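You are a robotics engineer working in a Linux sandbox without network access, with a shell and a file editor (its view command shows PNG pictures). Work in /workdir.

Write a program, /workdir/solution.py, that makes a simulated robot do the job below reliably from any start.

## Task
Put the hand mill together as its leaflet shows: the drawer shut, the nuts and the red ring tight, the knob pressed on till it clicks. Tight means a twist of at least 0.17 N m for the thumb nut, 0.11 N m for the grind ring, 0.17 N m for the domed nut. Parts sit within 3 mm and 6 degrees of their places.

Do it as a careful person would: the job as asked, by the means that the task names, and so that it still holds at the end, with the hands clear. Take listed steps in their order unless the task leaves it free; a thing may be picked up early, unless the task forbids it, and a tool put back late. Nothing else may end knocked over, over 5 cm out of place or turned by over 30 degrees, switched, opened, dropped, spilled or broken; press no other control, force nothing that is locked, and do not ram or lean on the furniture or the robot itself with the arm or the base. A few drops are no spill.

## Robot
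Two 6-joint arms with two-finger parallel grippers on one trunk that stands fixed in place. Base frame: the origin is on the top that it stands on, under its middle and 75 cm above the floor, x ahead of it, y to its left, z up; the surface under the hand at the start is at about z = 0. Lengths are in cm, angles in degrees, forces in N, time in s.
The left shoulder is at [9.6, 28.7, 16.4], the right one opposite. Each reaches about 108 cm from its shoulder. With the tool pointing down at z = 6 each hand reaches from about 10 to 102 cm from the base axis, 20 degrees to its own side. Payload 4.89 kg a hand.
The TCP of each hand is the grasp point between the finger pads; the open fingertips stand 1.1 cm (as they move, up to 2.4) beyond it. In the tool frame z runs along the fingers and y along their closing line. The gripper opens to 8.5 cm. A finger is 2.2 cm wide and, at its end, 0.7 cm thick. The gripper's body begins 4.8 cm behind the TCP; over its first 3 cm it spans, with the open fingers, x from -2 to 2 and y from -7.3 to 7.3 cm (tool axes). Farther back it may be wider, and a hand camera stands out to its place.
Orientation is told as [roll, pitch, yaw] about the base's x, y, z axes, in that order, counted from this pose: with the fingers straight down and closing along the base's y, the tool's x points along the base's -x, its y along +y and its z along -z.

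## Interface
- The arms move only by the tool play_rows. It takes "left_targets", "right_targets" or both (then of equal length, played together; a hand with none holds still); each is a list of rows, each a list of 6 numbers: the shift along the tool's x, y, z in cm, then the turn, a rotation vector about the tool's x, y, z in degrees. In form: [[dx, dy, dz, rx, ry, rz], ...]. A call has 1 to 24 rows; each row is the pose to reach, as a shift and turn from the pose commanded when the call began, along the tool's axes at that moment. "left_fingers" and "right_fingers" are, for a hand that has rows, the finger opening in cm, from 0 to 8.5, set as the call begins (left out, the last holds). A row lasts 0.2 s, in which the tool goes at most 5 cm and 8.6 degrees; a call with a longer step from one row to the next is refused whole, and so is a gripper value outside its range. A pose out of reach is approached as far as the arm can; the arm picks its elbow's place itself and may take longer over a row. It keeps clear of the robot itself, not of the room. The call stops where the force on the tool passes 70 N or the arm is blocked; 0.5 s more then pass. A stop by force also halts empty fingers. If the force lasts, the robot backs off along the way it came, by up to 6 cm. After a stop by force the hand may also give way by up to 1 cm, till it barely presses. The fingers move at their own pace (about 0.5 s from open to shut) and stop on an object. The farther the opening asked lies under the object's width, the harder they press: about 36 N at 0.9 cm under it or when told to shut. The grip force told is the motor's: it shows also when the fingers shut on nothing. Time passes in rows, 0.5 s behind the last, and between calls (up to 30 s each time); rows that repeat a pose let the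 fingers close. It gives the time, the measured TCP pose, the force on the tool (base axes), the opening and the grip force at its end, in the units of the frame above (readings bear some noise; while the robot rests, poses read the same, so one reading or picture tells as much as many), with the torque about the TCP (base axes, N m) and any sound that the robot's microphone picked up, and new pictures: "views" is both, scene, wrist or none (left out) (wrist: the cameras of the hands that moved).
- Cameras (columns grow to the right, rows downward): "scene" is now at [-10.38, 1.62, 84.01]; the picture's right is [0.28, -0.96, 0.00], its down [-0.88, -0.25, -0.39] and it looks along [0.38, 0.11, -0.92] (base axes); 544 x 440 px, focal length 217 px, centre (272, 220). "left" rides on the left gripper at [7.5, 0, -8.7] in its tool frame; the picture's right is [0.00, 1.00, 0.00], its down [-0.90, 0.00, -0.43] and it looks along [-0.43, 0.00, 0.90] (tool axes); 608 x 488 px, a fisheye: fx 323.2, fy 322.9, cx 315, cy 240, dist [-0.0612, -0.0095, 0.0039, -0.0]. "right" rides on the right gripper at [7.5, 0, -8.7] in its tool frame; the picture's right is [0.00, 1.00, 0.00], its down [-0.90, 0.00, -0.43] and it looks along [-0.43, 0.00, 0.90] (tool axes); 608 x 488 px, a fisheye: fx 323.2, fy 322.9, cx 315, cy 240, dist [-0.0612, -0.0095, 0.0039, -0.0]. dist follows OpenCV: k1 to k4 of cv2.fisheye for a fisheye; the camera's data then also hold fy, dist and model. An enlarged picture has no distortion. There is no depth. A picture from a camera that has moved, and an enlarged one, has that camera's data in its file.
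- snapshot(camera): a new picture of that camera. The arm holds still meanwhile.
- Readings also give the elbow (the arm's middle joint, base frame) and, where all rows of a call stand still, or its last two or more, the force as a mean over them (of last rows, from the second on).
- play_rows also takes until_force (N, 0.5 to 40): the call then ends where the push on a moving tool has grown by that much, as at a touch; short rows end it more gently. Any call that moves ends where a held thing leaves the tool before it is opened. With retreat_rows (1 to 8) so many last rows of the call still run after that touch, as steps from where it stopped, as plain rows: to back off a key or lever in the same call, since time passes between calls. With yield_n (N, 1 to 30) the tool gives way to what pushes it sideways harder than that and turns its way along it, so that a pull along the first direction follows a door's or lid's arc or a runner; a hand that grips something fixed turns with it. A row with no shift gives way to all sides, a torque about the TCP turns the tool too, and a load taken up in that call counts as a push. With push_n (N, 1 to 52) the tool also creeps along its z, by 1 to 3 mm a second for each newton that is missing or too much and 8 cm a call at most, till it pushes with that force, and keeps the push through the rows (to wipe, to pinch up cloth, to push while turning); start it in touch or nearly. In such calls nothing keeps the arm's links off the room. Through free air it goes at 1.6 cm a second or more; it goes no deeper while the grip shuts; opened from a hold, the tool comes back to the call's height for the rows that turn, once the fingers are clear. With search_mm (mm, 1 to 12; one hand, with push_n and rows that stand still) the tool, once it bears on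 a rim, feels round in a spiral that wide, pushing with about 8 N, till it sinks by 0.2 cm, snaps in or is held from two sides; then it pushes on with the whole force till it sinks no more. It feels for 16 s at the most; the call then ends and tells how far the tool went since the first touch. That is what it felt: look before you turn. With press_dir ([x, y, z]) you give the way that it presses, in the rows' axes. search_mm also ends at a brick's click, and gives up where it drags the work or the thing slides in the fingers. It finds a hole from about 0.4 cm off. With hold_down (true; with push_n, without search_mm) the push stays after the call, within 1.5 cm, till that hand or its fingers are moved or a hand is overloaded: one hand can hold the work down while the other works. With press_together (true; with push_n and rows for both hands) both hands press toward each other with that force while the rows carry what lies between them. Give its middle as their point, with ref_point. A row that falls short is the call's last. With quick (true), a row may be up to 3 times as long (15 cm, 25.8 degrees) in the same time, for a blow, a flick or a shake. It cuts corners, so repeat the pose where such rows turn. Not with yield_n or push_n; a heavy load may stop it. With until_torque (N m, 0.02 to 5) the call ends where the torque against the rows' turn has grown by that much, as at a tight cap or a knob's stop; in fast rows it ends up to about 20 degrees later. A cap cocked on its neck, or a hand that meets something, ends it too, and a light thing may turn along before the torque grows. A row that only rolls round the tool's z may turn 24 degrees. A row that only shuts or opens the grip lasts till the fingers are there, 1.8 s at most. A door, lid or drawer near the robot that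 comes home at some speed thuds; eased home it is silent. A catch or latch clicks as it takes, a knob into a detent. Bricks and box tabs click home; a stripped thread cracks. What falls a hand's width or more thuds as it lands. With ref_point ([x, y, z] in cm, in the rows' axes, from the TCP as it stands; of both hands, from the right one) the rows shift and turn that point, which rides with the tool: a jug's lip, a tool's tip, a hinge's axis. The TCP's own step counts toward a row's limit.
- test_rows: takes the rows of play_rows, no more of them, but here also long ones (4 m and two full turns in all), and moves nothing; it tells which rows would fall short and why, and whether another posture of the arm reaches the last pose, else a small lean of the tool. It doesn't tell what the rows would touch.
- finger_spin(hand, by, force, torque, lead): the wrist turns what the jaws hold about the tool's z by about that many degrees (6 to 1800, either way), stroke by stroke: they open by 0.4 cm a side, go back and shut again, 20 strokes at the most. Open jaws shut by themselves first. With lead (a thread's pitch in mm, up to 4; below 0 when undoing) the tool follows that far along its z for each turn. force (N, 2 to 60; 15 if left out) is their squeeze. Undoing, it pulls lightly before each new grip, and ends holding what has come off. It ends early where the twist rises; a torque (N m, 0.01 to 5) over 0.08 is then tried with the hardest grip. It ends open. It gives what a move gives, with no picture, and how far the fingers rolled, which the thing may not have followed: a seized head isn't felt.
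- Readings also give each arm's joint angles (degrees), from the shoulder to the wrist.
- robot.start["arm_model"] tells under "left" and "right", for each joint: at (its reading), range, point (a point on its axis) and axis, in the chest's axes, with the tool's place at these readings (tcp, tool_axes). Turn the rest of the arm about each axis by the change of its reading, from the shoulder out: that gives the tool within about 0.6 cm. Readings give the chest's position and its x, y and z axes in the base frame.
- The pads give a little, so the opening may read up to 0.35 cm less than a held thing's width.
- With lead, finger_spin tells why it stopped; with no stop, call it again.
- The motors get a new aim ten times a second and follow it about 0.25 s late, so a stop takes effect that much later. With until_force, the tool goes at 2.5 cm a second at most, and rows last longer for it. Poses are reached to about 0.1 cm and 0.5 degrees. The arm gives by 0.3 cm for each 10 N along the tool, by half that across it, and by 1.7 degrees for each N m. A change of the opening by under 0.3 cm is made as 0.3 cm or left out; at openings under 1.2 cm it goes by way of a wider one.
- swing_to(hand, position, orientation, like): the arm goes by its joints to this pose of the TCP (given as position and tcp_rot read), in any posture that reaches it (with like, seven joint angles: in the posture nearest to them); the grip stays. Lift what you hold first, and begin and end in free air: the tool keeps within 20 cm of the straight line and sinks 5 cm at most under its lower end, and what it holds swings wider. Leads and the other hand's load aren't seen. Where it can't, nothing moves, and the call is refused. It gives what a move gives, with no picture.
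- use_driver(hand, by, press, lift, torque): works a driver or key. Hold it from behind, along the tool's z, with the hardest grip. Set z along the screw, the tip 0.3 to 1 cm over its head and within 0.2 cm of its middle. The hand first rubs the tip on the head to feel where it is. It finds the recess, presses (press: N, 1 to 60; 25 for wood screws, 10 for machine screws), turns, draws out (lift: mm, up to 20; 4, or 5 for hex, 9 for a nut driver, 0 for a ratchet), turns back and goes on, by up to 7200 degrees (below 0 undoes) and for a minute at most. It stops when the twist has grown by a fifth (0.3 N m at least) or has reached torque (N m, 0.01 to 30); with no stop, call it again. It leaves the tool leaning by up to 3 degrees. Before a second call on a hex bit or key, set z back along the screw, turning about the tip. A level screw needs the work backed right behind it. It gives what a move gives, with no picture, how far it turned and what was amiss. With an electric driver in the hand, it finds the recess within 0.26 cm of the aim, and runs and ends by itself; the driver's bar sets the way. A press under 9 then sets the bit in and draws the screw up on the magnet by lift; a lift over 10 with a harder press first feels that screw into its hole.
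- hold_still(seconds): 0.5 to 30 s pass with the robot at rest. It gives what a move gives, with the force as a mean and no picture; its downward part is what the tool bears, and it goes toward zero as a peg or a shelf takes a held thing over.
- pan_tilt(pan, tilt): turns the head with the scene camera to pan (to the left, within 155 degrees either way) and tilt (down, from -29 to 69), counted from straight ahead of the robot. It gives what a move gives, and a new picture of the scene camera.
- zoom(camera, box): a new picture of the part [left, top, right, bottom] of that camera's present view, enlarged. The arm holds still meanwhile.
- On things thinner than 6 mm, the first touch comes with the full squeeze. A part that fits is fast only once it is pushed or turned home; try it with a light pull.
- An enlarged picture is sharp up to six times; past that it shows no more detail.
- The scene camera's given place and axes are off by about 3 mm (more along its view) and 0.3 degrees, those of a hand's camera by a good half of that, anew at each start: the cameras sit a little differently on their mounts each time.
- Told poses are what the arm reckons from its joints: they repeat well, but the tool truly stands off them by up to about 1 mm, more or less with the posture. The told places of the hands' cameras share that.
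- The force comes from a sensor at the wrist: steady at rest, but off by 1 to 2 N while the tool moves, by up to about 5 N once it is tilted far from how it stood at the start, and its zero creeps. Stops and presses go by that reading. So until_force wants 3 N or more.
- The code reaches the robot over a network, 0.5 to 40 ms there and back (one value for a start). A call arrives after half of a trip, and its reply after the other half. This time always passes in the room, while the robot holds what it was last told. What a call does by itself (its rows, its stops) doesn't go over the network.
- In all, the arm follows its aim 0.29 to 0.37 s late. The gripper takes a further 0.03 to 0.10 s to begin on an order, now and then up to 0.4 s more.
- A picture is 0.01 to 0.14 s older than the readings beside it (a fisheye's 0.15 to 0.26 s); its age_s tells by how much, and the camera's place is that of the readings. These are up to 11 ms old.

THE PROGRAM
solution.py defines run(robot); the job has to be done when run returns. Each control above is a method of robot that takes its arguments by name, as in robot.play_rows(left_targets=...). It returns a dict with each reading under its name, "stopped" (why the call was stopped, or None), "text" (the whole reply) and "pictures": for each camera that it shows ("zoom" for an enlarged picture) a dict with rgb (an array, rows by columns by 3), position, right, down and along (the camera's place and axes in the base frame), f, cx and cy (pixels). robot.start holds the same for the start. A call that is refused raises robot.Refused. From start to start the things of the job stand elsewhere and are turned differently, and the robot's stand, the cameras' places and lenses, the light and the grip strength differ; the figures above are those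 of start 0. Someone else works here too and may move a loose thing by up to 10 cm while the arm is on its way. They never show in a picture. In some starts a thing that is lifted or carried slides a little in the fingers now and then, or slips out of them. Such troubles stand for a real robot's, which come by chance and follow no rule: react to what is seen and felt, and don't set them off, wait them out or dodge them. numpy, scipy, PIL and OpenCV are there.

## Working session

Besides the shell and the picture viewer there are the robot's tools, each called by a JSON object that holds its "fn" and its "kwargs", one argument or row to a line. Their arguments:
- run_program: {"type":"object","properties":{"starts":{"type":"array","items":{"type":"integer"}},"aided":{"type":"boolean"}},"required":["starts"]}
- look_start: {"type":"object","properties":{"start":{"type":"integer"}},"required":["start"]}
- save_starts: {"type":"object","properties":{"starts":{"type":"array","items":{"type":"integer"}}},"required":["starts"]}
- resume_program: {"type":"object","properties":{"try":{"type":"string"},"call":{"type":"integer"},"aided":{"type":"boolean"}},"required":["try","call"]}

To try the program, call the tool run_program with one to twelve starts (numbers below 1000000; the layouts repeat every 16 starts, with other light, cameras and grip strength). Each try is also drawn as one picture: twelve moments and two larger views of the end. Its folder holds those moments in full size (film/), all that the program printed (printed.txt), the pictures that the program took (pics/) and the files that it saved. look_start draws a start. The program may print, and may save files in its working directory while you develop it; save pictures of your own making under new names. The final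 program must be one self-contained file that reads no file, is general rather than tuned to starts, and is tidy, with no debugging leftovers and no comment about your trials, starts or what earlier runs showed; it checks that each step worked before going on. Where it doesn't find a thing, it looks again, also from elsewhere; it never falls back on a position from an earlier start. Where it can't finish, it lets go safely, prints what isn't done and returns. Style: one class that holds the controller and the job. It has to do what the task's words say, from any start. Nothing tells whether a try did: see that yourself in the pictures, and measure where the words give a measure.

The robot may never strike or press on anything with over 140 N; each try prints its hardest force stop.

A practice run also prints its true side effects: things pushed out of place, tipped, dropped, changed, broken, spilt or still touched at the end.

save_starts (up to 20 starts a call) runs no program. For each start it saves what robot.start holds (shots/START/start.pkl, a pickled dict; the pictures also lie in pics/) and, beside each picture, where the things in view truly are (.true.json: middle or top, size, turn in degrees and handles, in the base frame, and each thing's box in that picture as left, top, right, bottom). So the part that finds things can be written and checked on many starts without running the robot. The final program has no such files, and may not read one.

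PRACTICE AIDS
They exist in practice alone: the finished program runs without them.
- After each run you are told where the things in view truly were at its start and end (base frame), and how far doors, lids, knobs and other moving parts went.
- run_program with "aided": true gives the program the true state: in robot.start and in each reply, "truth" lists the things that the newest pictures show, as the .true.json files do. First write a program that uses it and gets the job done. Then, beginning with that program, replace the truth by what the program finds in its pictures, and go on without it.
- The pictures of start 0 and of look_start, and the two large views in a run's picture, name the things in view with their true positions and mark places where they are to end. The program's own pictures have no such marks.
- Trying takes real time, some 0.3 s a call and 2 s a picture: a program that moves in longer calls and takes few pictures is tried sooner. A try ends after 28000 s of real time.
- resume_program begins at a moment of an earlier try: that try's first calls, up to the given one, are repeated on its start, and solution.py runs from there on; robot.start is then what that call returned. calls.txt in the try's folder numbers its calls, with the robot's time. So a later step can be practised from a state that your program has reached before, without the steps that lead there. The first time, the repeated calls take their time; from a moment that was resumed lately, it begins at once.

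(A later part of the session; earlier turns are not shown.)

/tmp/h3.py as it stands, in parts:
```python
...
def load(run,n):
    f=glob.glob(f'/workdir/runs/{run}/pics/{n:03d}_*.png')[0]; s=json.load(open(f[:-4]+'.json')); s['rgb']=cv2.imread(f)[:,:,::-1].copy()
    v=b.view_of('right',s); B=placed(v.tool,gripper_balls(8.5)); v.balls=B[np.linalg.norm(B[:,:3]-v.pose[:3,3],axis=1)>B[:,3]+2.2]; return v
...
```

```bash
cd /workdir; ls; cat src/03_arm*; wc -l src/*
```

```text
dev
pics
runs
shots
solution.py
src
start0
# ------------------------------------------------------------------ the arms, as balls
# The figures are those of the right arm; the left one is its mirror image.
SHOULDER = np.array([6.0, -42.0, 16.4])
UPPER_ARM, FOREARM, WRIST_SIDE, WRIST_OUT, HAND_LENGTH = 42.5, 39.2, 13.4, 10.0, 24.2
JOINT_RANGE = np.array([[-60, -80, 12, -60, 18, -170], [150, 100, 158, 265, 162, 170]])
SHOULDER_BALLS, UPPER_BALLS = 14, 22
ARM_BERTH = np.outer(np.repeat((0.9, 2.3, 0.5), (29, 14, 18)), (0, 0, 0, 1))  # upper arm, forearm, wrist
BASES = np.array([[6, y, z, r] for y in (-42, 42) for z, r in ((2, 7.7), (8, 6.2), (14, 6.2), (19, 6.2))])
MAST = np.array([[x, 0, z, 4.6 if z < 18 else 3.6] for x, z in np.linspace((1, 1), (-13, 81), 21)])
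OTHER = {"left": "right", "right": "left"}
MIRROR = {"left": np.array([1, -1, 1, 1]), "right": np.ones(4)}
HAND_CAMERA = frame((7.535, 0, -8.705), -25.5 * Y) @ frame(turn=90 * Z)


def joints_for(hand, poses, slack=0):
    """The joint angles for these tool poses, elbow up; not a number where there are none within the range."""
    poses = np.asarray(poses) * np.outer(MIRROR[hand], MIRROR[hand])
    x, z = poses[..., :3, 0], poses[..., :3, 2]
    wrist = poses[..., :3, 3] - HAND_LENGTH * z - SHOULDER
    with np.errstate(invalid="ignore"):
        pan = np.arctan2(wrist[..., 1], wrist[..., 0]) - np.arcsin(WRIST_SIDE / np.hypot(wrist[..., 0], wrist[..., 1]))
        ahead, side = heading(np.degrees(pan)), heading(np.degrees(pan) + 90)
        out = unit(np.cross(z, side))
        end = wrist - WRIST_OUT * out
        far, high = dot(end, ahead), end[..., 2]
        elbow = np.arccos((far ** 2 + high ** 2 - UPPER_ARM ** 2 - FOREARM ** 2) / (2 * UPPER_ARM * FOREARM))
        lift = np.arctan2(far, high) - np.arctan2(FOREARM * np.sin(elbow), UPPER_ARM + FOREARM * np.cos(elbow))
        bend = (lift + elbow + np.arctan2(out[..., 2], dot(out, ahead)) + 1.3) % (2 * np.pi) - 1.3
        roll = np.arctan2(dot(np.cross(x, out), z), -dot(x, out))
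        joints = np.degrees(np.stack([pan, lift, elbow, bend, np.arccos(dot(z, side)), roll], -1))
    inside = ((joints > JOINT_RANGE[0] - slack) & (joints < JOINT_RANGE[1] + slack)).all(-1, keepdims=True)
    return np.where(inside, joints, np.nan)


def arm_at(hand, joints):
    """The tool poses at these joint angles, and the arm's balls (x, y, z, radius)."""
    pan, lift, elbow, bend, nod, roll = np.radians(np.moveaxis(joints, -1, 0))[..., None]
    ahead, side = heading(joints[..., 0]), heading(joints[..., 0] + 90)
    upper, lower, out = (np.sin(a) * ahead + np.cos(a) * Z
                         for a in (lift, lift + elbow, lift + elbow - bend + np.pi / 2))
    z = np.sin(nod) * np.cross(side, out) + np.cos(nod) * side
    x = -np.cos(roll) * out - np.sin(roll) * np.cross(z, out)
    knee = SHOULDER + UPPER_ARM * upper
    end = knee + FOREARM * lower
    wrist = end + WRIST_SIDE * side + WRIST_OUT * out
    poses = np.zeros((*z.shape[:-1], 4, 4))
    poses[..., :3, :], poses[..., 3, 3] = np.stack([x, np.cross(z, x), z, wrist + HAND_LENGTH * z], -1), 1
    limbs = ((SHOULDER + 0 * side, side, 0, 16.5, 6.2), (SHOULDER + 13.8 * side, upper, 3, UPPER_ARM, 5.6),
             (knee, side, 0, 16.5, 6.4), (knee + 0.7 * side, lower, 3, FOREARM, 4.6), (end, side, -2, 13, 4.4),
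             (wrist, out, -12.5, 0, 4.4), (wrist, z, -2.5, 9, 4.2))
    balls = []
    for start, way, low, high, radius in limbs:
        centres = start[..., None, :] + np.linspace(low, high, int((high - low) / 3) + 2)[:, None] * way[..., None, :]
        balls.append(np.concatenate([centres, np.full_like(centres[..., :1], radius)], -1))
    return poses * np.outer(MIRROR[hand], MIRROR[hand]), np.concatenate(balls, -2) * MIRROR[hand]


def looking_at(target, far, yaw, lean):
    """The tool's pose that has the target so far off in the middle of its camera's view."""
    return hand_pose(target, yaw, lean) @ frame(-carry(HAND_CAMERA, far * unit([0, -0.08, 1])))


def fingertip(opening):
    """How far the fingertips stand beyond the TCP at this opening."""
    return np.sqrt(5.714 ** 2 - (opening / 2 - 0.49) ** 2) - 3.2045


def row_of_balls(start, end, radius, xs=(0,)):
    count = int(np.linalg.norm(np.subtract(end, start)) / radius) + 2
    return [[x, y, z, radius] for x in xs for y, z in np.linspace(start, end, count)]


@functools.cache
def gripper_balls(opening):
    pad, tip = opening / 2, fingertip(opening)
    knuckle = np.interp(opening, (0, 4, 8.5), (5.7, 6.3, 6.45)), np.interp(opening, (0, 4, 8.5), (-6.8, -7.9, -9.3))
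    half = np.array(
        row_of_balls((pad + 0.35, tip - 0.35), (pad + 0.35, tip - 3.7), 0.35, (-0.75, -0.25, 0.25, 0.75))
        + row_of_balls((pad + 0.8, tip - 1.3), (pad + 0.8, tip - 4.3), 0.65, (-0.3, 0.3))
        + row_of_balls((pad + 0.8, tip - 4.3), (pad + 2.65, tip - 5.2), 0.7, (-0.7, 0.7))
        + row_of_balls((pad + 2.65, tip - 5.2), knuckle, 0.7, (-0.7, 0.7))
        + row_of_balls((pad + 0.8, tip - 4.5), (1.3, -8), 0.7, (-1.3, 0, 1.3))
        + row_of_balls(knuckle, (3, -8.5), 0.8)
        + row_of_balls((0.6, -6), (2.6, -9), 1.2, (-0.9, 0.9)))
    body = (row_of_balls((0, -11.3), (0, -14), 3.9) + row_of_balls((-0.7, -8.7), (0.7, -8.7), 1.4, (-4.1,))
            + row_of_balls((0, -10.6), (0, -11), 1.9, (-3.8, 4.3, 6.1))
            + row_of_balls((0, -9.7), (0, -10.6), 1.9, (8.1,)))
    return np.vstack([half, half * [1, -1, 1, 1], body])


def placed(poses, balls):
    centres = balls[:, :3] @ np.swapaxes(poses[..., :3, :3], -1, -2) + poses[..., None, :3, 3]
    return np.concatenate([centres, np.broadcast_to(balls[:, 3:], (*centres.shape[:-1], 1))], -1)


def drawn_back(hand, pan):
    """The tool's pose and the arm's balls when it is parked, high and to its own side."""
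    pose, arm = arm_at(hand, np.array([pan, -10, 84, 74, 90, pan]))
    return Record(pose=pose, balls=np.vstack([placed(pose, gripper_balls(8.5)), arm]))


def apart(balls, others):
    """The least gap between two sets of balls, for each posture."""
    a, b = balls[..., :3], others[..., :3]
    squares = dot(a, a)[..., :, None] + dot(b, b)[..., None, :] - 2 * a @ np.swapaxes(b, -1, -2)
    return ((np.sqrt(np.abs(squares)) - others[..., None, :, 3]).min(-1) - balls[..., 3]).min(-1)


def covers(balls, points, eye, margin):
    """For each point and ball: whether the ball, grown by the margin, lies between the point and the eye."""
    rays, centres = points - eye, balls[:, :3] - eye
    lengths = np.linalg.norm(rays, axis=1, keepdims=True)
    along = rays @ centres.T / lengths
    nearest = np.clip(along, 0, lengths)
    return dot(centres, centres) - nearest * (2 * along - nearest) < (balls[:, 3] + margin) ** 2


def behind(balls, points, eye, margin):
    return covers(balls, points, eye, margin).any(1)


def strain(joints):
    """How awkward these postures are."""
    return (((joints - JOINT_RANGE.mean(0)) / np.ptp(JOINT_RANGE, axis=0) * 2) ** 4).sum(-1) * 0.6


def crossing(hand, place):
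    """How awkward it is for the hand to reach over to a place on the other's side."""
    return max(place[1] * MIRROR[hand][1], 0) / 80


   267 src/00_head.py
   131 src/03_arm.py
   217 src/05_things.py
   201 src/10_robot.py
   249 src/20_fit.py
   226 src/25_find.py
   207 src/30_survey.py
   235 src/40_grip.py
   250 src/50_mount.py
   231 src/55_screw.py
   152 src/60_job.py
  2366 total
```

```bash
cd /workdir; cat src/10_robot*
```

```text
class MillBuilder:
    """The controller of both arms, and the job."""

    def __init__(self, robot):
        self.robot, self.now = robot, robot.start
        self.aim = {hand: self.tool(hand) for hand in HANDS}
        self.load = dict.fromkeys(HANDS)
        self.mount = {camera: np.eye(4) for camera in (*HANDS, "scene")}
        self.grey = {camera: np.full(3, 105.0) for camera in self.mount}
        self.lens = {camera: self.view_of(camera, shot) for camera, shot in robot.start["pictures"].items()}
        self.parked = {hand: drawn_back(hand, min(self.joints(hand)[0], 0)) for hand in HANDS}
        self.way_out, self.stops = dict.fromkeys(HANDS), {hand: [] for hand in HANDS}
        self.things, self.last_seen, self.empty = {}, {}, {}
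        self.walls, self.clutter, self.right_edge = np.zeros((0, 3)), np.zeros((0, 3)), np.inf
        self.bay, self.crank_yaw, self.clicked = None, 0, False
        self.failures, self.random = 0, np.random.default_rng(0)

    def whim(self, count=None):
        """Random costs that grow once a step has failed twice, so that the next try goes another way."""
        return self.random.uniform(0, 0.7 * max(self.failures - 1, 0), count)

    # ---------------------------------------------------------------- readings and plain moves
    def call(self, control, **arguments):
        reply = getattr(self.robot, control)(**arguments)
        heard = "".join(row for row in reply["text"].splitlines() if row.startswith("heard"))
        self.clicked |= "snap" in heard or "click" in heard
        if "left_position" in reply:
            self.now = reply
        return reply

    def tool(self, hand):
        turn = Rotation.from_euler("xyz", self.now[hand + "_tcp_rot"], degrees=True).as_matrix()
        return frame(self.now[hand + "_position"], turn * [-1, 1, -1])

    def joints(self, hand):
        return np.delete(self.now[hand + "_joint angles"], 2)

    def opening(self, hand):
        return float(np.clip(self.now[hand + "_opening"], 0, 8.5))

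    def force(self, hand):
        return np.array(self.now[hand + "_ft_force"])

    def play(self, hand, poses, fingers=None, **options):
        """Takes the tool through the poses. Returns why it stopped early, or None."""
        if fingers is not None:
            options[hand + "_fingers"] = float(np.clip(fingers, 0, 8.5))
        for first in range(0, len(poses), 24):
            steps = inverse(self.aim[hand]) @ np.array(poses[first:first + 24])
            rows = [[*map(float, step[:3, 3]), *map(float, turn_of(step))] for step in steps]
            stopped = self.call("play_rows", **{hand + "_targets": rows}, **options)["stopped"]
            goal, there = self.aim[hand] @ steps[-1], self.tool(hand)
            arrived = not stopped and "push_n" not in options and np.less(gap(goal, there), (0.5, 2)).all()
            self.aim[hand] = between(there, goal, 0.7) if arrived else there
            if stopped:
                return stopped
        return None

    def glide(self, hand, goal, step=4.0, **options):
        return self.play(hand, [*line(self.aim[hand], goal, step), goal], **options)

    def nudge(self, hand, by, step=4.0, **options):
        return self.glide(hand, shifted(self.aim[hand], by), step, **options)

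    def set_fingers(self, hand, opening):
        self.play(hand, [self.aim[hand]] * 3, opening)

    # ---------------------------------------------------------------- keeping clear
    def body(self, hand):
        """The balls of an arm as it stands."""
        gripper = placed(self.tool(hand), gripper_balls(round(self.opening(hand), 1)))
        return np.vstack([gripper, arm_at(hand, self.joints(hand))[1]])

    def obstacles(self, without=()):
        clouds = [carry(thing.pose, thing.form.cloud) for name, thing in self.things.items()
                  if name not in without and thing.grip is None]
        return cKDTree(np.vstack([self.walls, self.clutter, *clouds]), balanced_tree=False, compact_nodes=False)

    def room(self, hand, joints, opening, obstacles, load=None, other=None):
        """How much room the hand, its arm and its load have at these joint angles, 2.5 cm at the most."""
        room, valid = np.full(len(joints), -9.0), np.isfinite(joints).all(-1)
        if not valid.any():
            return room
        poses, arm = arm_at(hand, joints[valid])
        gripper = gripper_balls(round(opening, 1))
        gripper = gripper + np.outer(0.05 * np.maximum(-gripper[:, 2] - 2, 0), [0, 0, 0, 1])
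        small, large = placed(poses, gripper[gripper[:, 3] < 1.3]), placed(poses, gripper[gripper[:, 3] >= 1.3])
        held, rooms = [] if load is None else [placed(poses, load)], [np.full(len(poses), 2.5)]
        for balls in (small, large, *held, arm + ARM_BERTH):
            near = obstacles.query(balls[..., :3], distance_upper_bound=balls[..., 3].max() + 2.5)[0]
            rooms.append((np.minimum(near, balls[..., 2]) - balls[..., 3]).min(1))
        hand_balls = np.concatenate([small[:, ::5], large[:, ::2], *held], 1)
        moving = np.concatenate([hand_balls, arm[:, SHOULDER_BALLS:]], 1)
        beside = BASES if other is None else np.vstack([BASES, other[other[:, 3] > 0.5][::2]])
        rooms += [apart(moving, MAST) + 1.0, apart(moving, beside) - 2.4, apart(hand_balls, arm[:, :UPPER_BALLS]) - 2.2]
        room[valid] = np.min(rooms, 0)
        return room

    def carried(self, hand):
        """The balls of what the hand holds, in the tool's axes."""
        thing = self.load[hand]
        return None if thing is None else placed(thing.grip, load_balls(thing.kind))

    def over_traps(self, hand, poses):
        """How much, from 0 to 1, the hand's load hangs over the mill or a hollow part, where a fall does most harm."""
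        if self.load[hand] is None:
            return 0.0
        gaps = [np.linalg.norm((poses - thing.pose)[..., :2, 3], axis=-1) - thing.form.corners[:, 0].max()
                for name, thing in self.things.items()
                if name == "case" or name in ("drawer", "hopper") and thing.grip is None]
        return 1 - ramp(np.min(gaps, 0), -1.4, 4.6)

    @staticmethod
    def shaft(hand, pose, room_on):
        """Joint angles, each with its room, that lead straight up from the pose, or aside from what hangs over it."""
        def step_to(steps, least):
            way = joints_for(hand, [shifted(pose, step) for step in steps], slack=4)
            room = room_on(way)
            return room.max() > least and (steps[room.argmax()], way[room.argmax()], room.max())
        stops, found = [], step_to([0 * Z], -8)
        while found and len(stops) < 21:
            pose, stops = shifted(pose, found[0]), [*stops, found[1:]]
            found = (step_to([1.5 * Z], min(stops[0][1], 0.15) - 0.12)
                     or step_to(1.2 * heading(np.arange(0, 360, 45)), stops[-1][1] + 0.1))
        return stops

    def route(self, hand, goal, opening):
        """Joint angles that lead to the goal: straight up, across, straight down. None if no way is clear.
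        The fingers take up the opening on the way."""
        obstacles, other, load = self.obstacles(), self.body(OTHER[hand]), self.carried(hand)
        marks = np.array([[0, 0, 0, 0], [7, 0, -9, 0], [0, 6, -6, 0]])

        def room_on(way, openings=frozenset([opening, self.opening(hand)])):
            return np.min([self.room(hand, way, width, obstacles, load, other) for width in openings], 0)

        def allowed(way, ends, growth):
            """The room to ask for on the way: what there is at its ends, and more with the distance from them."""
            places = placed(arm_at(hand, np.vstack([way, *(end[0] for end in ends)]))[0], marks)
            return np.min([room - 0.1 + growth * np.linalg.norm(places[:-2] - place, axis=-1).max(1)
                           for (_, room), place in zip(ends, places[-2:])], 0)
        shafts = self.shaft(hand, self.aim[hand], room_on), self.shaft(hand, goal, lambda way: room_on(way, [opening]))
        stops = [{min(k, len(shaft) - 1) for k in (0, 2, 5, 9, 14, 20) if shaft} for shaft in shafts]
        bends = np.vstack([np.zeros(6), np.outer((1, 2), (8, -14, 6, -8, 0, 0)),
                           np.random.default_rng(0).normal((-5, -10, -5, 0, 0, 0), (18, 12, 15, 15, 10, 25), (30, 6))])
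        options = []
        for i, j, k in itertools.product(*stops, range(len(bends))):
            first, last = shafts[0][i][0], shafts[1][j][0]
            middle = (first + last) / 2 + bends[k]
            if np.less(JOINT_RANGE[0], middle).all() and np.less(middle, JOINT_RANGE[1]).all():
                length = np.abs([first - middle, last - middle]).max(1).sum()
                options.append((2 * (i + j + k) + length + 20 * self.whim(), i, j, middle))
        best, lowest = None, np.inf
        for tried, (cost, i, j, middle) in enumerate(sorted(options, key=lambda option: option[0])):
            if cost >= lowest or (best is not None and tried > 60):
                break
            tops = shafts[0][i], shafts[1][j]
            way = np.vstack([np.linspace(a, b, int(np.abs(a - b).max() / 2.5) + 2)
                             for a, b in itertools.pairwise([tops[0][0], middle, tops[1][0]])])
            least = np.minimum(allowed(way, tops, 0.15), 0.8)
            if (room_on(way[2::5]) > least[2::5]).all() and ((room := room_on(way)) > least).all():
                cost += 40 * max((np.minimum(allowed(way, (shafts[0][0], shafts[1][0]), 0.1), 2.5) - room).max(), 0)
                cost += 8 * np.sum(self.over_traps(hand, arm_at(hand, way)[0]))
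                if cost < lowest:
                    rise, fall = ([joints for joints, _ in shaft[:k + 1]] for shaft, k in zip(shafts, (i, j)))
                    best, lowest = np.vstack([rise, way, fall[::-1]]), cost
        return best

    def travel(self, hand, goal, fingers=None, needed=True):
        """Goes to the goal through free air. Unless it is needed, it may return False for want of a way."""
        way = self.route(hand, goal, self.opening(hand) if fingers is None else fingers)
        if way is None:
            if needed:
                raise RuntimeError(f"the {hand} hand has no clear way")
            return False
        poses, rows = arm_at(hand, way)[0], [self.aim[hand]]
        for pose, following in itertools.pairwise(poses):
            if np.greater(gap(rows[-1], following), (4.5, 7)).any():
                rows += list(line(rows[-1], pose, 4.5))
        rows += [*line(rows[-1], goal, 2.5), goal]
        self.way_out[hand] = None
        self.stops[hand].append(rows[0])
        stopped = self.play(hand, rows[1:], fingers)
        if stopped or np.greater(gap(self.tool(hand), goal), (1, 4)).any():
            raise RuntimeError(f"the {hand} hand did not arrive: {stopped}")
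        self.way_out[hand] = goal[:3, 3]
        return True

    def back_out(self, hand):
        """Goes straight back to where the hand's last travel ended."""
        if self.way_out[hand] is not None:
            self.nudge(hand, self.way_out[hand] - self.aim[hand][:3, 3], 1.2)

    def is_parked(self, hand):
        return gap(self.tool(hand), self.parked[hand].pose)[0] < 3

    def park(self, hand):
        """Draws the hand back. If no way leads there, it first returns to the stops that it came by."""
        stops = self.stops[hand][-4:]
        while not (self.is_parked(hand) or self.travel(hand, self.parked[hand].pose, needed=not stops)):
            self.travel(hand, stops.pop(), needed=False)
```

```bash
cd /workdir; ls shots | wc -l; python - <<'E'
import pickle,glob,numpy as np,os
rows=[]
for p in sorted(glob.glob('shots/*/start.pkl'),key=lambda p:int(p.split('/')[1])):
    s=pickle.load(open(p,'rb'));n=int(p.split('/')[1])
    rows.append((n,n%16,s['left_joint angles'],s['right_joint angles'],s['left_position'],s['right_position']))
for r in sorted(rows,key=lambda r:(r[1],r[0]))[:70]: print(r[0],r[1],np.round(r[2]).astype(int).tolist(),np.round(r[3]).astype(int).tolist(),np.round(r[4]).astype(int).tolist(),np.round(r[5]).astype(int).tolist())
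s=pickle.load(open('shots/210/start.pkl','rb'))
print([ (j['range']) for j in s['arm_model']['left']['joints']] if 'joints' in s['arm_model']['left'] else s['arm_model']['left'])
E
```

```text
77
0 0 [-15, 2, 0, 94, 96, 90, -15] [0, 14, 0, 80, 94, 90, 0] [58, 42, 30] [65, -28, 31]
1008 0 [-15, -14, 0, 97, 83, 90, -15] [0, 15, 0, 84, 99, 90, 0] [47, 39, 38] [65, -28, 27]
1024 0 [-21, -5, 0, 100, 95, 90, -21] [0, 14, 0, 84, 99, 90, 0] [53, 46, 31] [65, -28, 27]
1040 0 [-4, -13, 0, 105, 92, 90, -4] [0, 15, 0, 84, 99, 90, 0] [47, 31, 32] [65, -28, 27]
1056 0 [-6, 2, 0, 90, 91, 90, -6] [0, 15, 0, 84, 99, 90, 0] [57, 34, 34] [65, -28, 27]
1 1 [-8, 2, 0, 94, 96, 90, -8] [23, 15, 0, 81, 96, 90, 23] [58, 36, 30] [56, -6, 29]
1009 1 [-21, 5, 0, 94, 99, 90, -21] [18, 9, 0, 82, 91, 90, 18] [60, 48, 28] [55, -12, 33]
1025 1 [-6, -9, 0, 106, 97, 90, -6] [21, 12, 0, 83, 95, 90, 21] [50, 33, 29] [55, -9, 30]
1041 1 [-25, 1, 0, 94, 95, 90, -25] [21, 13, 0, 84, 96, 90, 21] [57, 51, 31] [55, -8, 29]
1057 1 [-13, -13, 0, 111, 99, 90, -13] [18, 9, 0, 88, 97, 90, 18] [47, 38, 28] [55, -12, 30]
2 2 [-28, -12, 0, 101, 89, 90, -28] [29, 22, 0, 69, 90, 90, 29] [48, 49, 35] [56, 1, 32]
210 2 [-72, -10, 0, 96, 86, 90, -72] [43, 11, 0, 74, 84, 90, 43] [32, 78, 37] [38, 7, 38]
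1010 2 [-31, 4, 0, 93, 97, 90, -31] [40, 7, 0, 81, 88, 90, 40] [57, 57, 30] [39, 3, 36]
1026 2 [-43, -15, 0, 106, 91, 90, -43] [41, 8, 0, 76, 84, 90, 41] [43, 58, 32] [39, 4, 38]
1042 2 [-29, -4, 0, 89, 85, 90, -29] [34, 13, 0, 80, 93, 90, 34] [53, 53, 38] [47, 1, 32]
1058 2 [-46, -15, 0, 108, 93, 90, -46] [32, 11, 0, 86, 97, 90, 32] [42, 60, 31] [47, 0, 29]
3 3 [-10, -18, 0, 100, 82, 90, -11] [24, 2, 0, 84, 86, 90, 24] [44, 35, 38] [47, -9, 37]
1011 3 [-23, -12, 0, 98, 86, 90, -24] [18, 9, 0, 82, 91, 90, 18] [48, 46, 36] [55, -12, 34]
1027 3 [-23, -18, 0, 106, 88, 90, -23] [26, 18, 0, 75, 94, 90, 26] [44, 43, 34] [56, -3, 30]
1043 3 [-18, -7, 0, 102, 95, 90, -18] [26, 18, 0, 74, 92, 90, 26] [52, 43, 31] [56, -3, 31]
1059 3 [-13, 6, 0, 93, 100, 90, -13] [31, 10, 0, 87, 97, 90, 31] [61, 41, 28] [47, -1, 29]
4 4 [-13, 2, 0, 90, 92, 90, -13] [30, 8, 0, 89, 98, 90, 30] [58, 40, 33] [47, -3, 29]
1012 4 [-14, 13, 0, 81, 94, 90, -14] [25, 17, 0, 73, 89, 90, 25] [66, 43, 31] [56, -4, 33]
1028 4 [-14, -15, 0, 109, 94, 90, -14] [20, 12, 0, 80, 91, 90, 20] [46, 38, 30] [55, -9, 33]
1044 4 [-9, -2, 0, 99, 97, 90, -9] [28, 7, 0, 79, 86, 90, 28] [55, 36, 30] [47, -4, 37]
5 5 [-18, -7, 0, 95, 88, 90, -18] [22, 0, 0, 87, 87, 90, 22] [52, 43, 36] [46, -11, 37]
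1013 5 [-17, -15, 0, 100, 85, 90, -17] [23, 15, 0, 77, 91, 90, 23] [46, 40, 36] [56, -6, 32]
1029 5 [-12, 4, 0, 97, 101, 90, -12] [30, 9, 0, 78, 87, 90, 30] [59, 39, 27] [47, -2, 36]
1045 5 [-17, -3, 0, 97, 94, 90, -17] [22, 13, 0, 79, 92, 90, 22] [55, 43, 32] [56, -8, 32]
6 6 [-22, -6, 0, 104, 98, 90, -22] [25, 2, 0, 85, 87, 90, 25] [52, 46, 29] [47, -8, 37]
1014 6 [-19, 10, 0, 90, 100, 90, -19] [24, 16, 0, 70, 85, 90, 24] [63, 48, 27] [56, -5, 36]
1030 6 [-9, -8, 0, 93, 85, 90, -9] [24, 16, 0, 69, 85, 90, 24] [51, 36, 38] [56, -5, 36]
1046 6 [-14, 10, 0, 89, 99, 90, -14] [20, 11, 0, 82, 93, 90, 20] [64, 43, 28] [55, -9, 32]
7 7 [-21, -1, 0, 90, 88, 90, -21] [39, 6, 0, 87, 92, 90, 39] [56, 47, 36] [39, 2, 33]
1015 7 [-24, -4, 0, 91, 86, 90, -24] [30, 8, 0, 90, 98, 90, 30] [53, 49, 37] [47, -3, 29]
1031 7 [-35, -5, 0, 98, 93, 90, -35] [25, 16, 0, 73, 89, 90, 25] [51, 57, 32] [56, -4, 34]
1047 7 [-26, 6, 0, 94, 101, 90, -26] [22, 14, 0, 82, 96, 90, 22] [60, 53, 27] [56, -7, 30]
8 8 [-12, -7, 0, 107, 100, 90, -12] [37, 3, 0, 84, 87, 90, 37] [51, 38, 28] [39, 0, 37]
1000 8 [-18, -4, 0, 94, 90, 90, -18] [31, 10, 0, 86, 96, 90, 31] [54, 44, 35] [47, -1, 30]
1016 8 [-14, -2, 0, 88, 86, 90, -14] [32, 11, 0, 78, 90, 90, 32] [55, 41, 37] [47, 0, 34]
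1032 8 [-20, 0, 0, 97, 97, 90, -20] [21, 12, 0, 79, 91, 90, 21] [56, 46, 30] [55, -9, 33]
1048 8 [-21, -3, 0, 99, 96, 90, -21] [20, 11, 0, 87, 98, 90, 20] [54, 47, 30] [55, -10, 28]
9 9 [-44, -18, 0, 103, 86, 90, -44] [27, 19, 0, 71, 91, 90, 27] [41, 58, 36] [56, -1, 32]
1001 9 [-30, -1, 0, 97, 97, 90, -30] [38, 5, 0, 85, 90, 90, 38] [55, 55, 30] [39, 1, 35]
1017 9 [-27, -13, 0, 98, 85, 90, -27] [35, 15, 0, 81, 96, 90, 35] [47, 48, 37] [47, 3, 29]
1033 9 [-29, -15, 0, 108, 94, 90, -29] [41, 8, 0, 84, 92, 90, 41] [46, 49, 31] [39, 4, 33]
1049 9 [-47, -6, 0, 103, 97, 90, -47] [37, 3, 0, 85, 87, 90, 37] [46, 65, 30] [39, -1, 37]
10 10 [-16, 8, 0, 92, 100, 90, -16] [27, 19, 0, 72, 91, 90, 27] [62, 44, 27] [56, -1, 32]
1002 10 [-18, -18, 0, 114, 96, 90, -18] [36, 1, 0, 85, 87, 90, 36] [44, 41, 29] [39, -2, 37]
1018 10 [-18, -1, 0, 92, 91, 90, -18] [21, 12, 0, 78, 90, 90, 21] [56, 44, 34] [55, -9, 34]
1034 10 [-20, 9, 0, 84, 93, 90, -20] [29, 8, 0, 79, 86, 90, 29] [63, 48, 32] [47, -4, 37]
1050 10 [-16, 1, 0, 99, 100, 90, -16] [25, 2, 0, 86, 88, 90, 25] [57, 42, 28] [47, -9, 36]
11 11 [-16, -8, 0, 101, 93, 90, -16] [17, 9, 0, 91, 100, 90, 17] [51, 41, 32] [55, -13, 27]
1003 11 [-7, -16, 0, 103, 87, 90, -7] [20, 11, 0, 85, 96, 90, 20] [45, 34, 35] [55, -10, 30]
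1019 11 [-18, 2, 0, 86, 87, 90, -18] [19, 11, 0, 89, 100, 90, 19] [58, 45, 37] [55, -11, 27]
1035 11 [-10, -4, 0, 101, 97, 90, -10] [15, 6, 0, 90, 96, 90, 15] [53, 37, 30] [54, -15, 31]
1051 11 [-11, -9, 0, 95, 86, 90, -11] [16, 7, 0, 80, 87, 90, 16] [50, 37, 37] [54, -14, 37]
12 12 [0, 15, 0, 84, 99, 90, 0] [38, 4, 0, 82, 85, 90, 38] [65, 28, 27] [39, 0, 38]
1004 12 [-10, -49, 0, 121, 72, 90, -10] [33, 12, 0, 80, 92, 90, 33] [23, 31, 32] [47, 1, 33]
1020 12 [-4, -43, 0, 113, 70, 90, -4] [41, 8, 0, 88, 95, 90, 41] [25, 30, 37] [39, 4, 31]
1036 12 [0, 15, 0, 84, 99, 90, 0] [39, 6, 0, 80, 86, 90, 39] [65, 28, 27] [39, 2, 37]
1052 12 [-6, -47, 0, 120, 73, 90, -6] [32, 12, 0, 88, 100, 90, 32] [24, 31, 33] [47, 0, 27]
13 13 [-31, -23, 0, 113, 90, 90, -31] [31, 10, 0, 86, 96, 90, 31] [41, 47, 31] [47, -2, 30]
1005 13 [-43, -10, 0, 96, 86, 90, -43] [38, 5, 0, 82, 87, 90, 38] [46, 60, 37] [39, 1, 37]
1021 13 [-36, -8, 0, 107, 99, 90, -36] [37, 2, 0, 85, 87, 90, 36] [49, 56, 28] [39, -1, 37]
1037 13 [-27, -16, 0, 114, 98, 90, -27] [38, 3, 0, 87, 90, 90, 38] [45, 47, 27] [39, 0, 35]
1053 13 [-43, -4, 0, 102, 98, 90, -43] [41, 7, 0, 84, 92, 90, 41] [49, 64, 29] [39, 4, 33]
14 14 [-30, -7, 0, 92, 85, 90, -30] [23, 14, 0, 73, 87, 90, 23] [51, 52, 38] [56, -7, 35]
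1006 14 [-10, -6, 0, 101, 95, 90, -10] [38, 4, 0, 82, 86, 90, 38] [52, 37, 31] [39, 0, 37]
1022 14 [-15, -9, 0, 105, 96, 90, -15] [30, 10, 0, 87, 97, 90, 30] [50, 40, 30] [47, -2, 30]
{'at': [-71.93, -9.67, 0.0, 95.99, 86.36, 89.98, -71.9], 'range': [[-170.0, 170.0], [-95.0, 112.0], [0.0, 0.0], [2.0, 164.0], [-66.0, 273.0], [-170.0, 170.0], [-175.0, 175.0]], 'point': [[6.0, 42.0, 0.0], [19.12, 37.72, 0.0], [19.12, 37.72, 0.0], [4.45, 35.0, 41.9], [16.59, 72.19, 44.41], [28.66, 68.25, 44.41], [31.77, 77.76, 34.42]], 'axis': [[0.0, 0.0, -1.0], [-0.9507, 0.3102, 0.0], [0.0, 0.0, 0.0], [-0.9507, 0.3102, 0.0], [0.9507, -0.3102, 0.0], [0.3102, 0.9507, 0.0005], [-0.0004, -0.0004, 1.0]], 'slides': [False, False, False, False, False, False, False], 'tcp': [31.77, 77.76, 20.21], 'tool_axes': [[-1.0, -0.0004, -0.0004], [-0.0004, 1.0, 0.0004], [0.0004, 0.0004, -1.0]]}
```

```bash
cd /workdir; cat src/60_job*; grep -n "JOINT_RANGE\|parked" src/* | cut -c1-170
```

```text
    # ---------------------------------------------------------------- a place for the mill
    def blockers(self, poses):
        """For each loose part: whether it is in the way of the case at these poses, of the drawer or of its lane."""
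        moved, blockers = np.abs(poses - self.things["case"].pose).max((1, 2)) > 0, {}
        for name in filter(self.things.__contains__, CLARITY):
            thing = self.things[name]
            beside, before = bay_gaps(poses, carry(thing.pose, load_balls(thing.kind)[:, :3])).min(-1)
            inside = self.support(carry(thing.pose, thing.form.middle), "drawer") > 0
            blockers[name] = moved & (beside < 1.3) | ((before < 1.0) | inside) & (name != "drawer")
        return blockers

    def case_spots(self):
        """Poses in which the case could be worked on, the handiest first; as a rule that is where it stands."""
        case = self.things["case"].pose
        poses = np.array([case, *(frame(place, (yaw_of(case) + yaw) * Z)
                                  for place in self.work_places(1.5) for yaw in range(0, 360, 15))])
        fixed = self.standing(["case", *CLARITY])
        beside, before = np.hstack([bay_gaps(part, fixed).min(-1) for part in np.array_split(poses, 50)])
        changes = np.linalg.norm((poses - case)[:, :2, [0, 3]], axis=1) @ (0.8, 1 / 30)
        costs = (np.linalg.norm(poses[:, :2, 3] - (36, 8), axis=1) / 6 + changes + sum(self.blockers(poses).values())
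                 - np.minimum(beside, 4) / 4 - np.minimum(before, 3) / 4)
        costs[0], beside[0] = -np.inf, np.inf
        shoulders = np.linalg.norm(poses[:, None, :2, 3] - BASES[:, :2], axis=-1).min(1)
        costs[(beside < 1.3) | (before < 0.7) | (shoulders < 26)] = np.inf
        while costs.min() < np.inf:
            best = costs.argmin()
            yield poses[best] if best else case
            costs[np.abs(poses - poses[best])[:, :2, [0, 3]].max(1) @ (8, 1) < 4.5] = np.inf

    def imagine(self, thing, plan):
        """Supposes that the plan, if there is one, has been carried out."""
        if plan:
            thing.pose = plan.put @ inverse(plan.grip.pose)
        return plan

    def hitches(self):
        """Goes through the job in thought, and names each step for which there would be no room."""
        if not (self.plan_push()[0] and self.choose_crank_yaw()):
            yield from ("drawer", "dome")
        for name in filter(self.things.__contains__, ["drawer", *PLACES]):
            thing, planner = self.things[name], self.plan_drawer if name == "drawer" else self.plan_seat
            if not planner(thing):
                if not (self.imagine(thing, self.plan_aside(thing)) and (tilt_of(thing.pose) > 5 or planner(thing))):
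                    yield name
            thing.pose = self.bay @ (DRAWER_SHUT if name == "drawer" else self.seats(name)[0])
            if thing.kind in THREADS and not self.screwing_hands(name):
                yield name

    def rehearse(self, pose, most):
        """The moves that clear the way and bring the case to the pose, and how many hitches would remain."""
        real, self.things = self.things, {name: Record(**vars(thing)) for name, thing in self.things.items()}
        self.bay, case = pose, self.things["case"]
        moves = [(name, self.imagine(self.things[name], self.plan_aside(self.things[name])))
                 for name, blocks in self.blockers(pose[None]).items() if blocks[0]]
        if pose is not case.pose:
            moves.append(("case", self.imagine(case, self.plan(case, pose[None], 0))))
        hitches = list(itertools.islice(self.hitches(), most)) if all(plan for _, plan in moves) else [None] * most
        self.say("spot", show(pose), [(name, bool(plan)) for name, plan in moves], hitches[:3])
        self.things, self.bay = real, real["case"].pose
        return moves, len(hitches)

    def make_room(self):
        """Finds a place for the mill with room for every step, and moves what has to be moved for that."""
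        for name in ("drawer", *self.last_seen):
            self.located(name)
        best, fewest = None, 4
        for pose in itertools.islice(self.case_spots(), 14):
            moves, hitches = self.rehearse(pose, fewest)
            if hitches < fewest:
                best, fewest = moves, hitches
            if not fewest:
                break
        if best is None:
            raise RuntimeError("there is no room to work on the mill")
        for name, plan in best:
            self.shift(self.things[name], plan)
        self.bay = self.things["case"].pose
        if best:
            self.search_table()

    def regain_mill(self):
        """Finds the mill again after it has been moved."""
        views, case = self.overview(15, 66), self.things["case"]
        mill = {name: self.things.pop(name) for name in self.fitted()}
        poses = self.candidates("case", views, [self.last_seen["case"]], 14)
        self.things.update(mill)
        for pose in poses[:1]:
            self.move_case(frame(pose[:3, 3], (yaw_of(case.pose) + wrap(yaw_of(pose) - yaw_of(case.pose), 90)) * Z))
        if not (views := self.look_round(carry(case.pose, case.form.corners), 31, ["case"])):
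            raise RuntimeError("the mill cannot be seen")
        self.fit_case(views, 0)
        del self.last_seen["case"]

    # ---------------------------------------------------------------- the job
    def recover(self):
        """Backs both hands out of the work, and sets down what they still hold."""
        for hand in HANDS:
            thing, self.aim[hand] = self.load[hand], self.tool(hand)
            if thing:
                self.set_fingers(hand, 0)
            if thing and not self.holds(hand):
                self.let_go(hand)
                self.forget(thing)
            elif not thing and self.way_out[hand] is not None:
                self.set_fingers(hand, self.opening(hand) + 0.8)
            self.back_out(hand)
        for hand, thing in self.load.items():
            if thing:
                self.put_back(hand)
        if "case" in self.last_seen:
            self.regain_mill()

    def attempt(self, step, *arguments):
        """Does a step, recovering from what goes wrong and trying again. Returns the last trouble if it never works."""
        trouble = None
        for self.failures in range(7):
            try:
                if trouble:
                    self.recover()
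                step(*arguments)
                return None
            except (RuntimeError, self.robot.Refused) as error:
                trouble = error
                print(f"trying again: {trouble}")
        return trouble

    def build(self):
        steps = [
            ("find the workplace", self.find_workplace),
            ("find the parts", self.search_table),
            ("make room", self.make_room),
            ("put the drawer in", self.insert_drawer),
            ("shut the drawer", self.shut_drawer),
            *((f"put the {name} in", self.put_on, name) for name in ("spindle", "cone", "burr", "hopper", "bridge")),
            *((f"screw the {name} tight", self.fasten, name) for name in ("first nut", "second nut", "ring")),
            *((f"put the {name} on", self.put_on, name) for name in ("spring", "collar")),
            ("put the crank on", self.fit_crank),
            ("screw the domed nut tight", self.fasten_dome),
            ("press the knob on", self.press_knob),
            ("set the crank along the bridge", self.turn_crank),
            ("see that the drawer is shut", self.shut_drawer)]
        for number, (_, *step) in enumerate(steps):
            if self.skip(number, steps[number][0]): continue
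            if trouble := self.attempt(*step):
                print(f"Stopped because {trouble}. Not done: {'; '.join(step[0] for step in steps[number:])}.")
                self.attempt(self.recover)
                break
        else:
            print("The hand mill is put together.")
        for hand in HANDS:
            self.attempt(self.park, hand)

src/03_arm.py:5:JOINT_RANGE = np.array([[-60, -80, 12, -60, 18, -170], [150, 100, 158, 265, 162, 170]])
src/03_arm.py:31:    inside = ((joints > JOINT_RANGE[0] - slack) & (joints < JOINT_RANGE[1] + slack)).all(-1, keepdims=True)
src/03_arm.py:97:    """The tool's pose and the arm's balls when it is parked, high and to its own side."""
src/03_arm.py:124:    return (((joints - JOINT_RANGE.mean(0)) / np.ptp(JOINT_RANGE, axis=0) * 2) ** 4).sum(-1) * 0.6
src/10_robot.py:11:        self.parked = {hand: drawn_back(hand, min(self.joints(hand)[0], 0)) for hand in HANDS}
src/10_robot.py:149:            if np.less(JOINT_RANGE[0], middle).all() and np.less(middle, JOINT_RANGE[1]).all():
src/10_robot.py:193:    def is_parked(self, hand):
src/10_robot.py:194:        return gap(self.tool(hand), self.parked[hand].pose)[0] < 3
src/10_robot.py:199:        while not (self.is_parked(hand) or self.travel(hand, self.parked[hand].pose, needed=not stops)):
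src/20_fit.py:163:                costs.append(more / 12 + abs(lean) / 40 + 0.3 * self.is_parked(hand) + crossing(hand, target) + alike)
src/20_fit.py:171:            other = self.parked[OTHER[hand]].balls
src/30_survey.py:24:        """Whole pictures of the head and of both parked hands."""
src/40_grip.py:10:        best, arm, least = None, self.parked[OTHER[hand]].balls, 0.11 - 0.06 * max(self.failures - 2, 0)
src/50_mount.py:172:        for side, hand in itertools.product((1, -1)[:1 + self.failures], sorted(HANDS, key=self.is_parked)):
src/50_mount.py:174:            if self.room(hand, joints, 0, self.obstacles(["drawer"]), None, self.parked[OTHER[hand]].balls).min() > 0.3:
src/50_mount.py:184:            other = self.parked[OTHER[plan.hand]].balls
src/50_mount.py:234:        hand = self.plan_push()[0] or min(HANDS, key=lambda hand: self.is_parked(hand) + 3 * self.whim())
src/55_screw.py:94:        return [hand for hand in HANDS if self.sweep(hand, name, self.parked[OTHER[hand]].balls)]
src/55_screw.py:102:        self.screw(hand, self.things[name], *self.sweep(hand, name, self.parked[OTHER[hand]].balls))
src/55_screw.py:133:        for hand in sorted(HANDS, key=self.is_parked):
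src/55_screw.py:216:        for hand, side in itertools.product(sorted(HANDS, key=self.is_parked), (0, 180)):
src/55_screw.py:218:            room = self.room(hand, joints, width, obstacles, None, self.parked[OTHER[hand]].balls)
```

{"fn": "save_starts", "kwargs": {
  "starts": [5010,5026,5042,5058,5074,5090,5106,5122,5017,5033,5049,5065,5081,5021,5037,5053,5069,5085,5020,5036]
}}

```text
shots/5010: start.pkl, pics/000_scene.true.json, pics/000_right.true.json, pics/000_left.true.json
shots/5026: start.pkl, pics/000_scene.true.json, pics/000_right.true.json, pics/000_left.true.json
shots/5042: start.pkl, pics/000_scene.true.json, pics/000_right.true.json, pics/000_left.true.json
shots/5058: start.pkl, pics/000_scene.true.json, pics/000_right.true.json, pics/000_left.true.json
shots/5074: start.pkl, pics/000_scene.true.json, pics/000_right.true.json, pics/000_left.true.json
shots/5090: start.pkl, pics/000_scene.true.json, pics/000_right.true.json, pics/000_left.true.json
shots/5106: start.pkl, pics/000_scene.true.json, pics/000_right.true.json, pics/000_left.true.json
shots/5122: start.pkl, pics/000_scene.true.json, pics/000_right.true.json, pics/000_left.true.json
shots/5017: start.pkl, pics/000_scene.true.json, pics/000_right.true.json, pics/000_left.true.json
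shots/5033: start.pkl, pics/000_scene.true.json, pics/000_right.true.json, pics/000_left.true.json
shots/5049: start.pkl, pics/000_scene.true.json, pics/000_right.true.json, pics/000_left.true.json
shots/5065: start.pkl, pics/000_scene.true.json, pics/000_right.true.json, pics/000_left.true.json
shots/5081: start.pkl, pics/000_scene.true.json, pics/000_right.true.json, pics/000_left.true.json
shots/5021: start.pkl, pics/000_scene.true.json, pics/000_right.true.json, pics/000_left.true.json
shots/5037: start.pkl, pics/000_scene.true.json, pics/000_right.true.json, pics/000_left.true.json
shots/5053: start.pkl, pics/000_scene.true.json, pics/000_right.true.json, pics/000_left.true.json
shots/5069: start.pkl, pics/000_scene.true.json, pics/000_right.true.json, pics/000_left.true.json
shots/5085: start.pkl, pics/000_scene.true.json, pics/000_right.true.json, pics/000_left.true.json
shots/5020: start.pkl, pics/000_scene.true.json, pics/000_right.true.json, pics/000_left.true.json
shots/5036: start.pkl, pics/000_scene.true.json, pics/000_right.true.json, pics/000_left.true.json
```

```bash
cd /workdir; sed -n 1,120p src/30_survey*
```

```text
    # ---------------------------------------------------------------- the survey of the table
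    def foot(self):
        """The x at which the leaflet stands on the table."""
        leaflet = self.things["leaflet"]
        return carry(leaflet.pose, leaflet.form.corners)[:, 0].min()

    def fence(self):
        """Walls to keep off: the room's, the row in which the leaflets stand, and a lid over the neighbour's work.
        The last two give way where a part has been seen."""
        foot = self.foot()
        places = np.vstack([carry(thing.pose, thing.form.corners)
                            for name, thing in self.things.items() if name != "leaflet"])
        self.right_edge = min(self.right_edge, self.things["board"].pose[1, 3] - 17, places[:, 1].min() - 5)
        ys = np.arange(-70.0, 110)
        ys = ys[(np.abs(ys - self.things["leaflet"].pose[1, 3]) > 21)
                & (np.abs(ys - places[places[:, 0] > foot - 0.5 - self.failures, 1:2]) > 10).all(0)]
        self.walls = np.array([(foot + 0.55 * z, y, z) for y in ys for z in range(28)]
                              + [(foot + 20, y, z) for y in range(-60, 100, 3) for z in range(0, 90, 3)]
                              + [(x, -54, z) for x in range(-20, 80, 3) for z in range(0, 90, 3)]
                              + [(foot - back, self.right_edge - y, 12.5) for back in range(5, 36) for y in range(14)])
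        self.walls = self.walls[np.linalg.norm(self.walls - SHOULDER, axis=1) > 24]

    def overview(self, pan, tilt):
        """Whole pictures of the head and of both parked hands."""
        for hand in HANDS:
            self.park(hand)
        self.lens["scene"] = self.view_of("scene", self.call("pan_tilt", pan=pan, tilt=tilt)["pictures"]["scene"])
        return [self.lens["scene"], *(self.picture(hand) for hand in HANDS)]

    def find_workplace(self):
        """Finds the case, the board and the leaflet, and checks both hands' cameras on the case."""
        areas = {"case": ((32, 15), (34, 45)), "board": ((32, 0), (34, 45)), "leaflet": ((62, 15), (18, 30))}
        views = []
        for pan, tilt in ((15, 66), (40, 55), (-10, 55)):
            views += self.overview(pan, tilt)
            self.things = {}
            for name, (middle, span) in areas.items():
                if poses := self.candidates(name, views, [middle], span):
                    self.things[name] = new_thing(name, poses[0])
                    self.trace("wide", self.things[name], views, poses[0], 0)
            if set(areas) <= set(self.things):
                self.fence()
                for hand in HANDS:
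                    self.calibrate(hand)
                pose = self.things["case"].pose
                self.move_case(max(pose, pose @ frame(turn=180 * Z), key=self.openness))
                return
        raise RuntimeError(f"not found: {', '.join(set(areas) - set(self.things))}")

    def inspect(self, name, guess):
        """Looks at the guess closely from two sides, and from more while it is in doubt how the thing lies."""
        form, views, found = SHAPES[kind_of(name)], [], None
        while len(views) < 4 and (len(views) < 2 or found.credit > 0.36 and (found.lead < 0.16 or found.credit < 0.48)):
            hands = [views[0].camera] if views else HANDS
            view = self.look(carry(guess, form.corners), 21 + form.size, [name], views, hands)
            if view is None:
                break
            views.append(view)
            if len(views) > 1:
                found = self.recognise(name, views, guess)
                self.judge(name, views, guess, found)
        return found

    def find(self, name, guesses):
        """Inspects the guesses till one of them clearly is the thing, or takes the best that is good enough.
        Places where it clearly was not come last."""
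        best, empty = None, self.empty.setdefault(name, [])
        for guess in sorted(guesses, key=lambda guess: sum(gap(guess, other)[0] < 1.2 for other in empty))[:4]:
            found = self.inspect(name, guess)
            if not found or found.credit < 0.25:
                empty.append(guess)
            elif found.credit > (best.credit if best else 0.42):
                best = found
                if best.credit > 0.5:
                    break
        if best:
            self.things[name] = new_thing(name, best.pose)
            self.fence()

    def spindle_stand(self, views):
        """Where the spindle stands in the board. That also tells which way the board lies."""
        board = self.things["board"]
        give, reaches = (1, 1, 0.02, 0.05, 0.05, 3), (1.2, 0.8, 0.5, 0.3, 0.2)
        pose, _ = self.fit(board.form, board.pose, views, give, reaches, self.screens("board"))
        poses = [flat(pose), flat(pose) @ frame(turn=180 * Z)]
        scores = [self.agreement(SHAPES["spindle"], pose @ SPINDLE_STAND, views, self.screens("spindle"), 0.1,
                                 grid_round((0, 0), 0.5, 0.1)).max() for pose in poses]
        self.say("stands", show(pose), np.array(scores))
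        board.pose = poses[np.argmax(scores)]
        return board.pose @ SPINDLE_STAND

    def search_table(self):
        """Searches the whole workplace for all parts that are not known, if need be from two sides."""
        corner, span = np.array([self.foot(), self.things["board"].pose[1, 3]]), (14.5, 16)
        middles = corner + [(-37.5, -9), (-8.5, -9), (-8.5, 22.5), (-8.5, 54), (-37.5, 54), (-37.5, 22.5)]
        others = [[self.lens["scene"]] for _ in middles]
        for _ in range(2):
            if set(CLARITY) <= set(self.things):
                return
            views = []
            for middle, earlier in zip(middles, others):
                if view := self.look(grid_round(middle, span, 4.8) + Z, 36, others=earlier):
                    views.append(view)
                    earlier[:] = [view]
            self.keep("tiles", views)
            if "spindle" not in self.things:
                self.find("spindle", [self.spindle_stand(views)])
            for name in CLARITY:
                if name not in self.things:
                    self.find(name, self.candidates(name, views, middles, np.add(span, 4)))

    def forget(self, thing):
        """Notes that a thing is no longer sure to be where it was."""
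        self.last_seen[thing.name] = thing.pose[:2, 3]
        if thing.name != "case":
            del self.things[thing.name]

    def look_round(self, points, near, without=()):
        """Pictures of the points from three sides."""
        views = []
```

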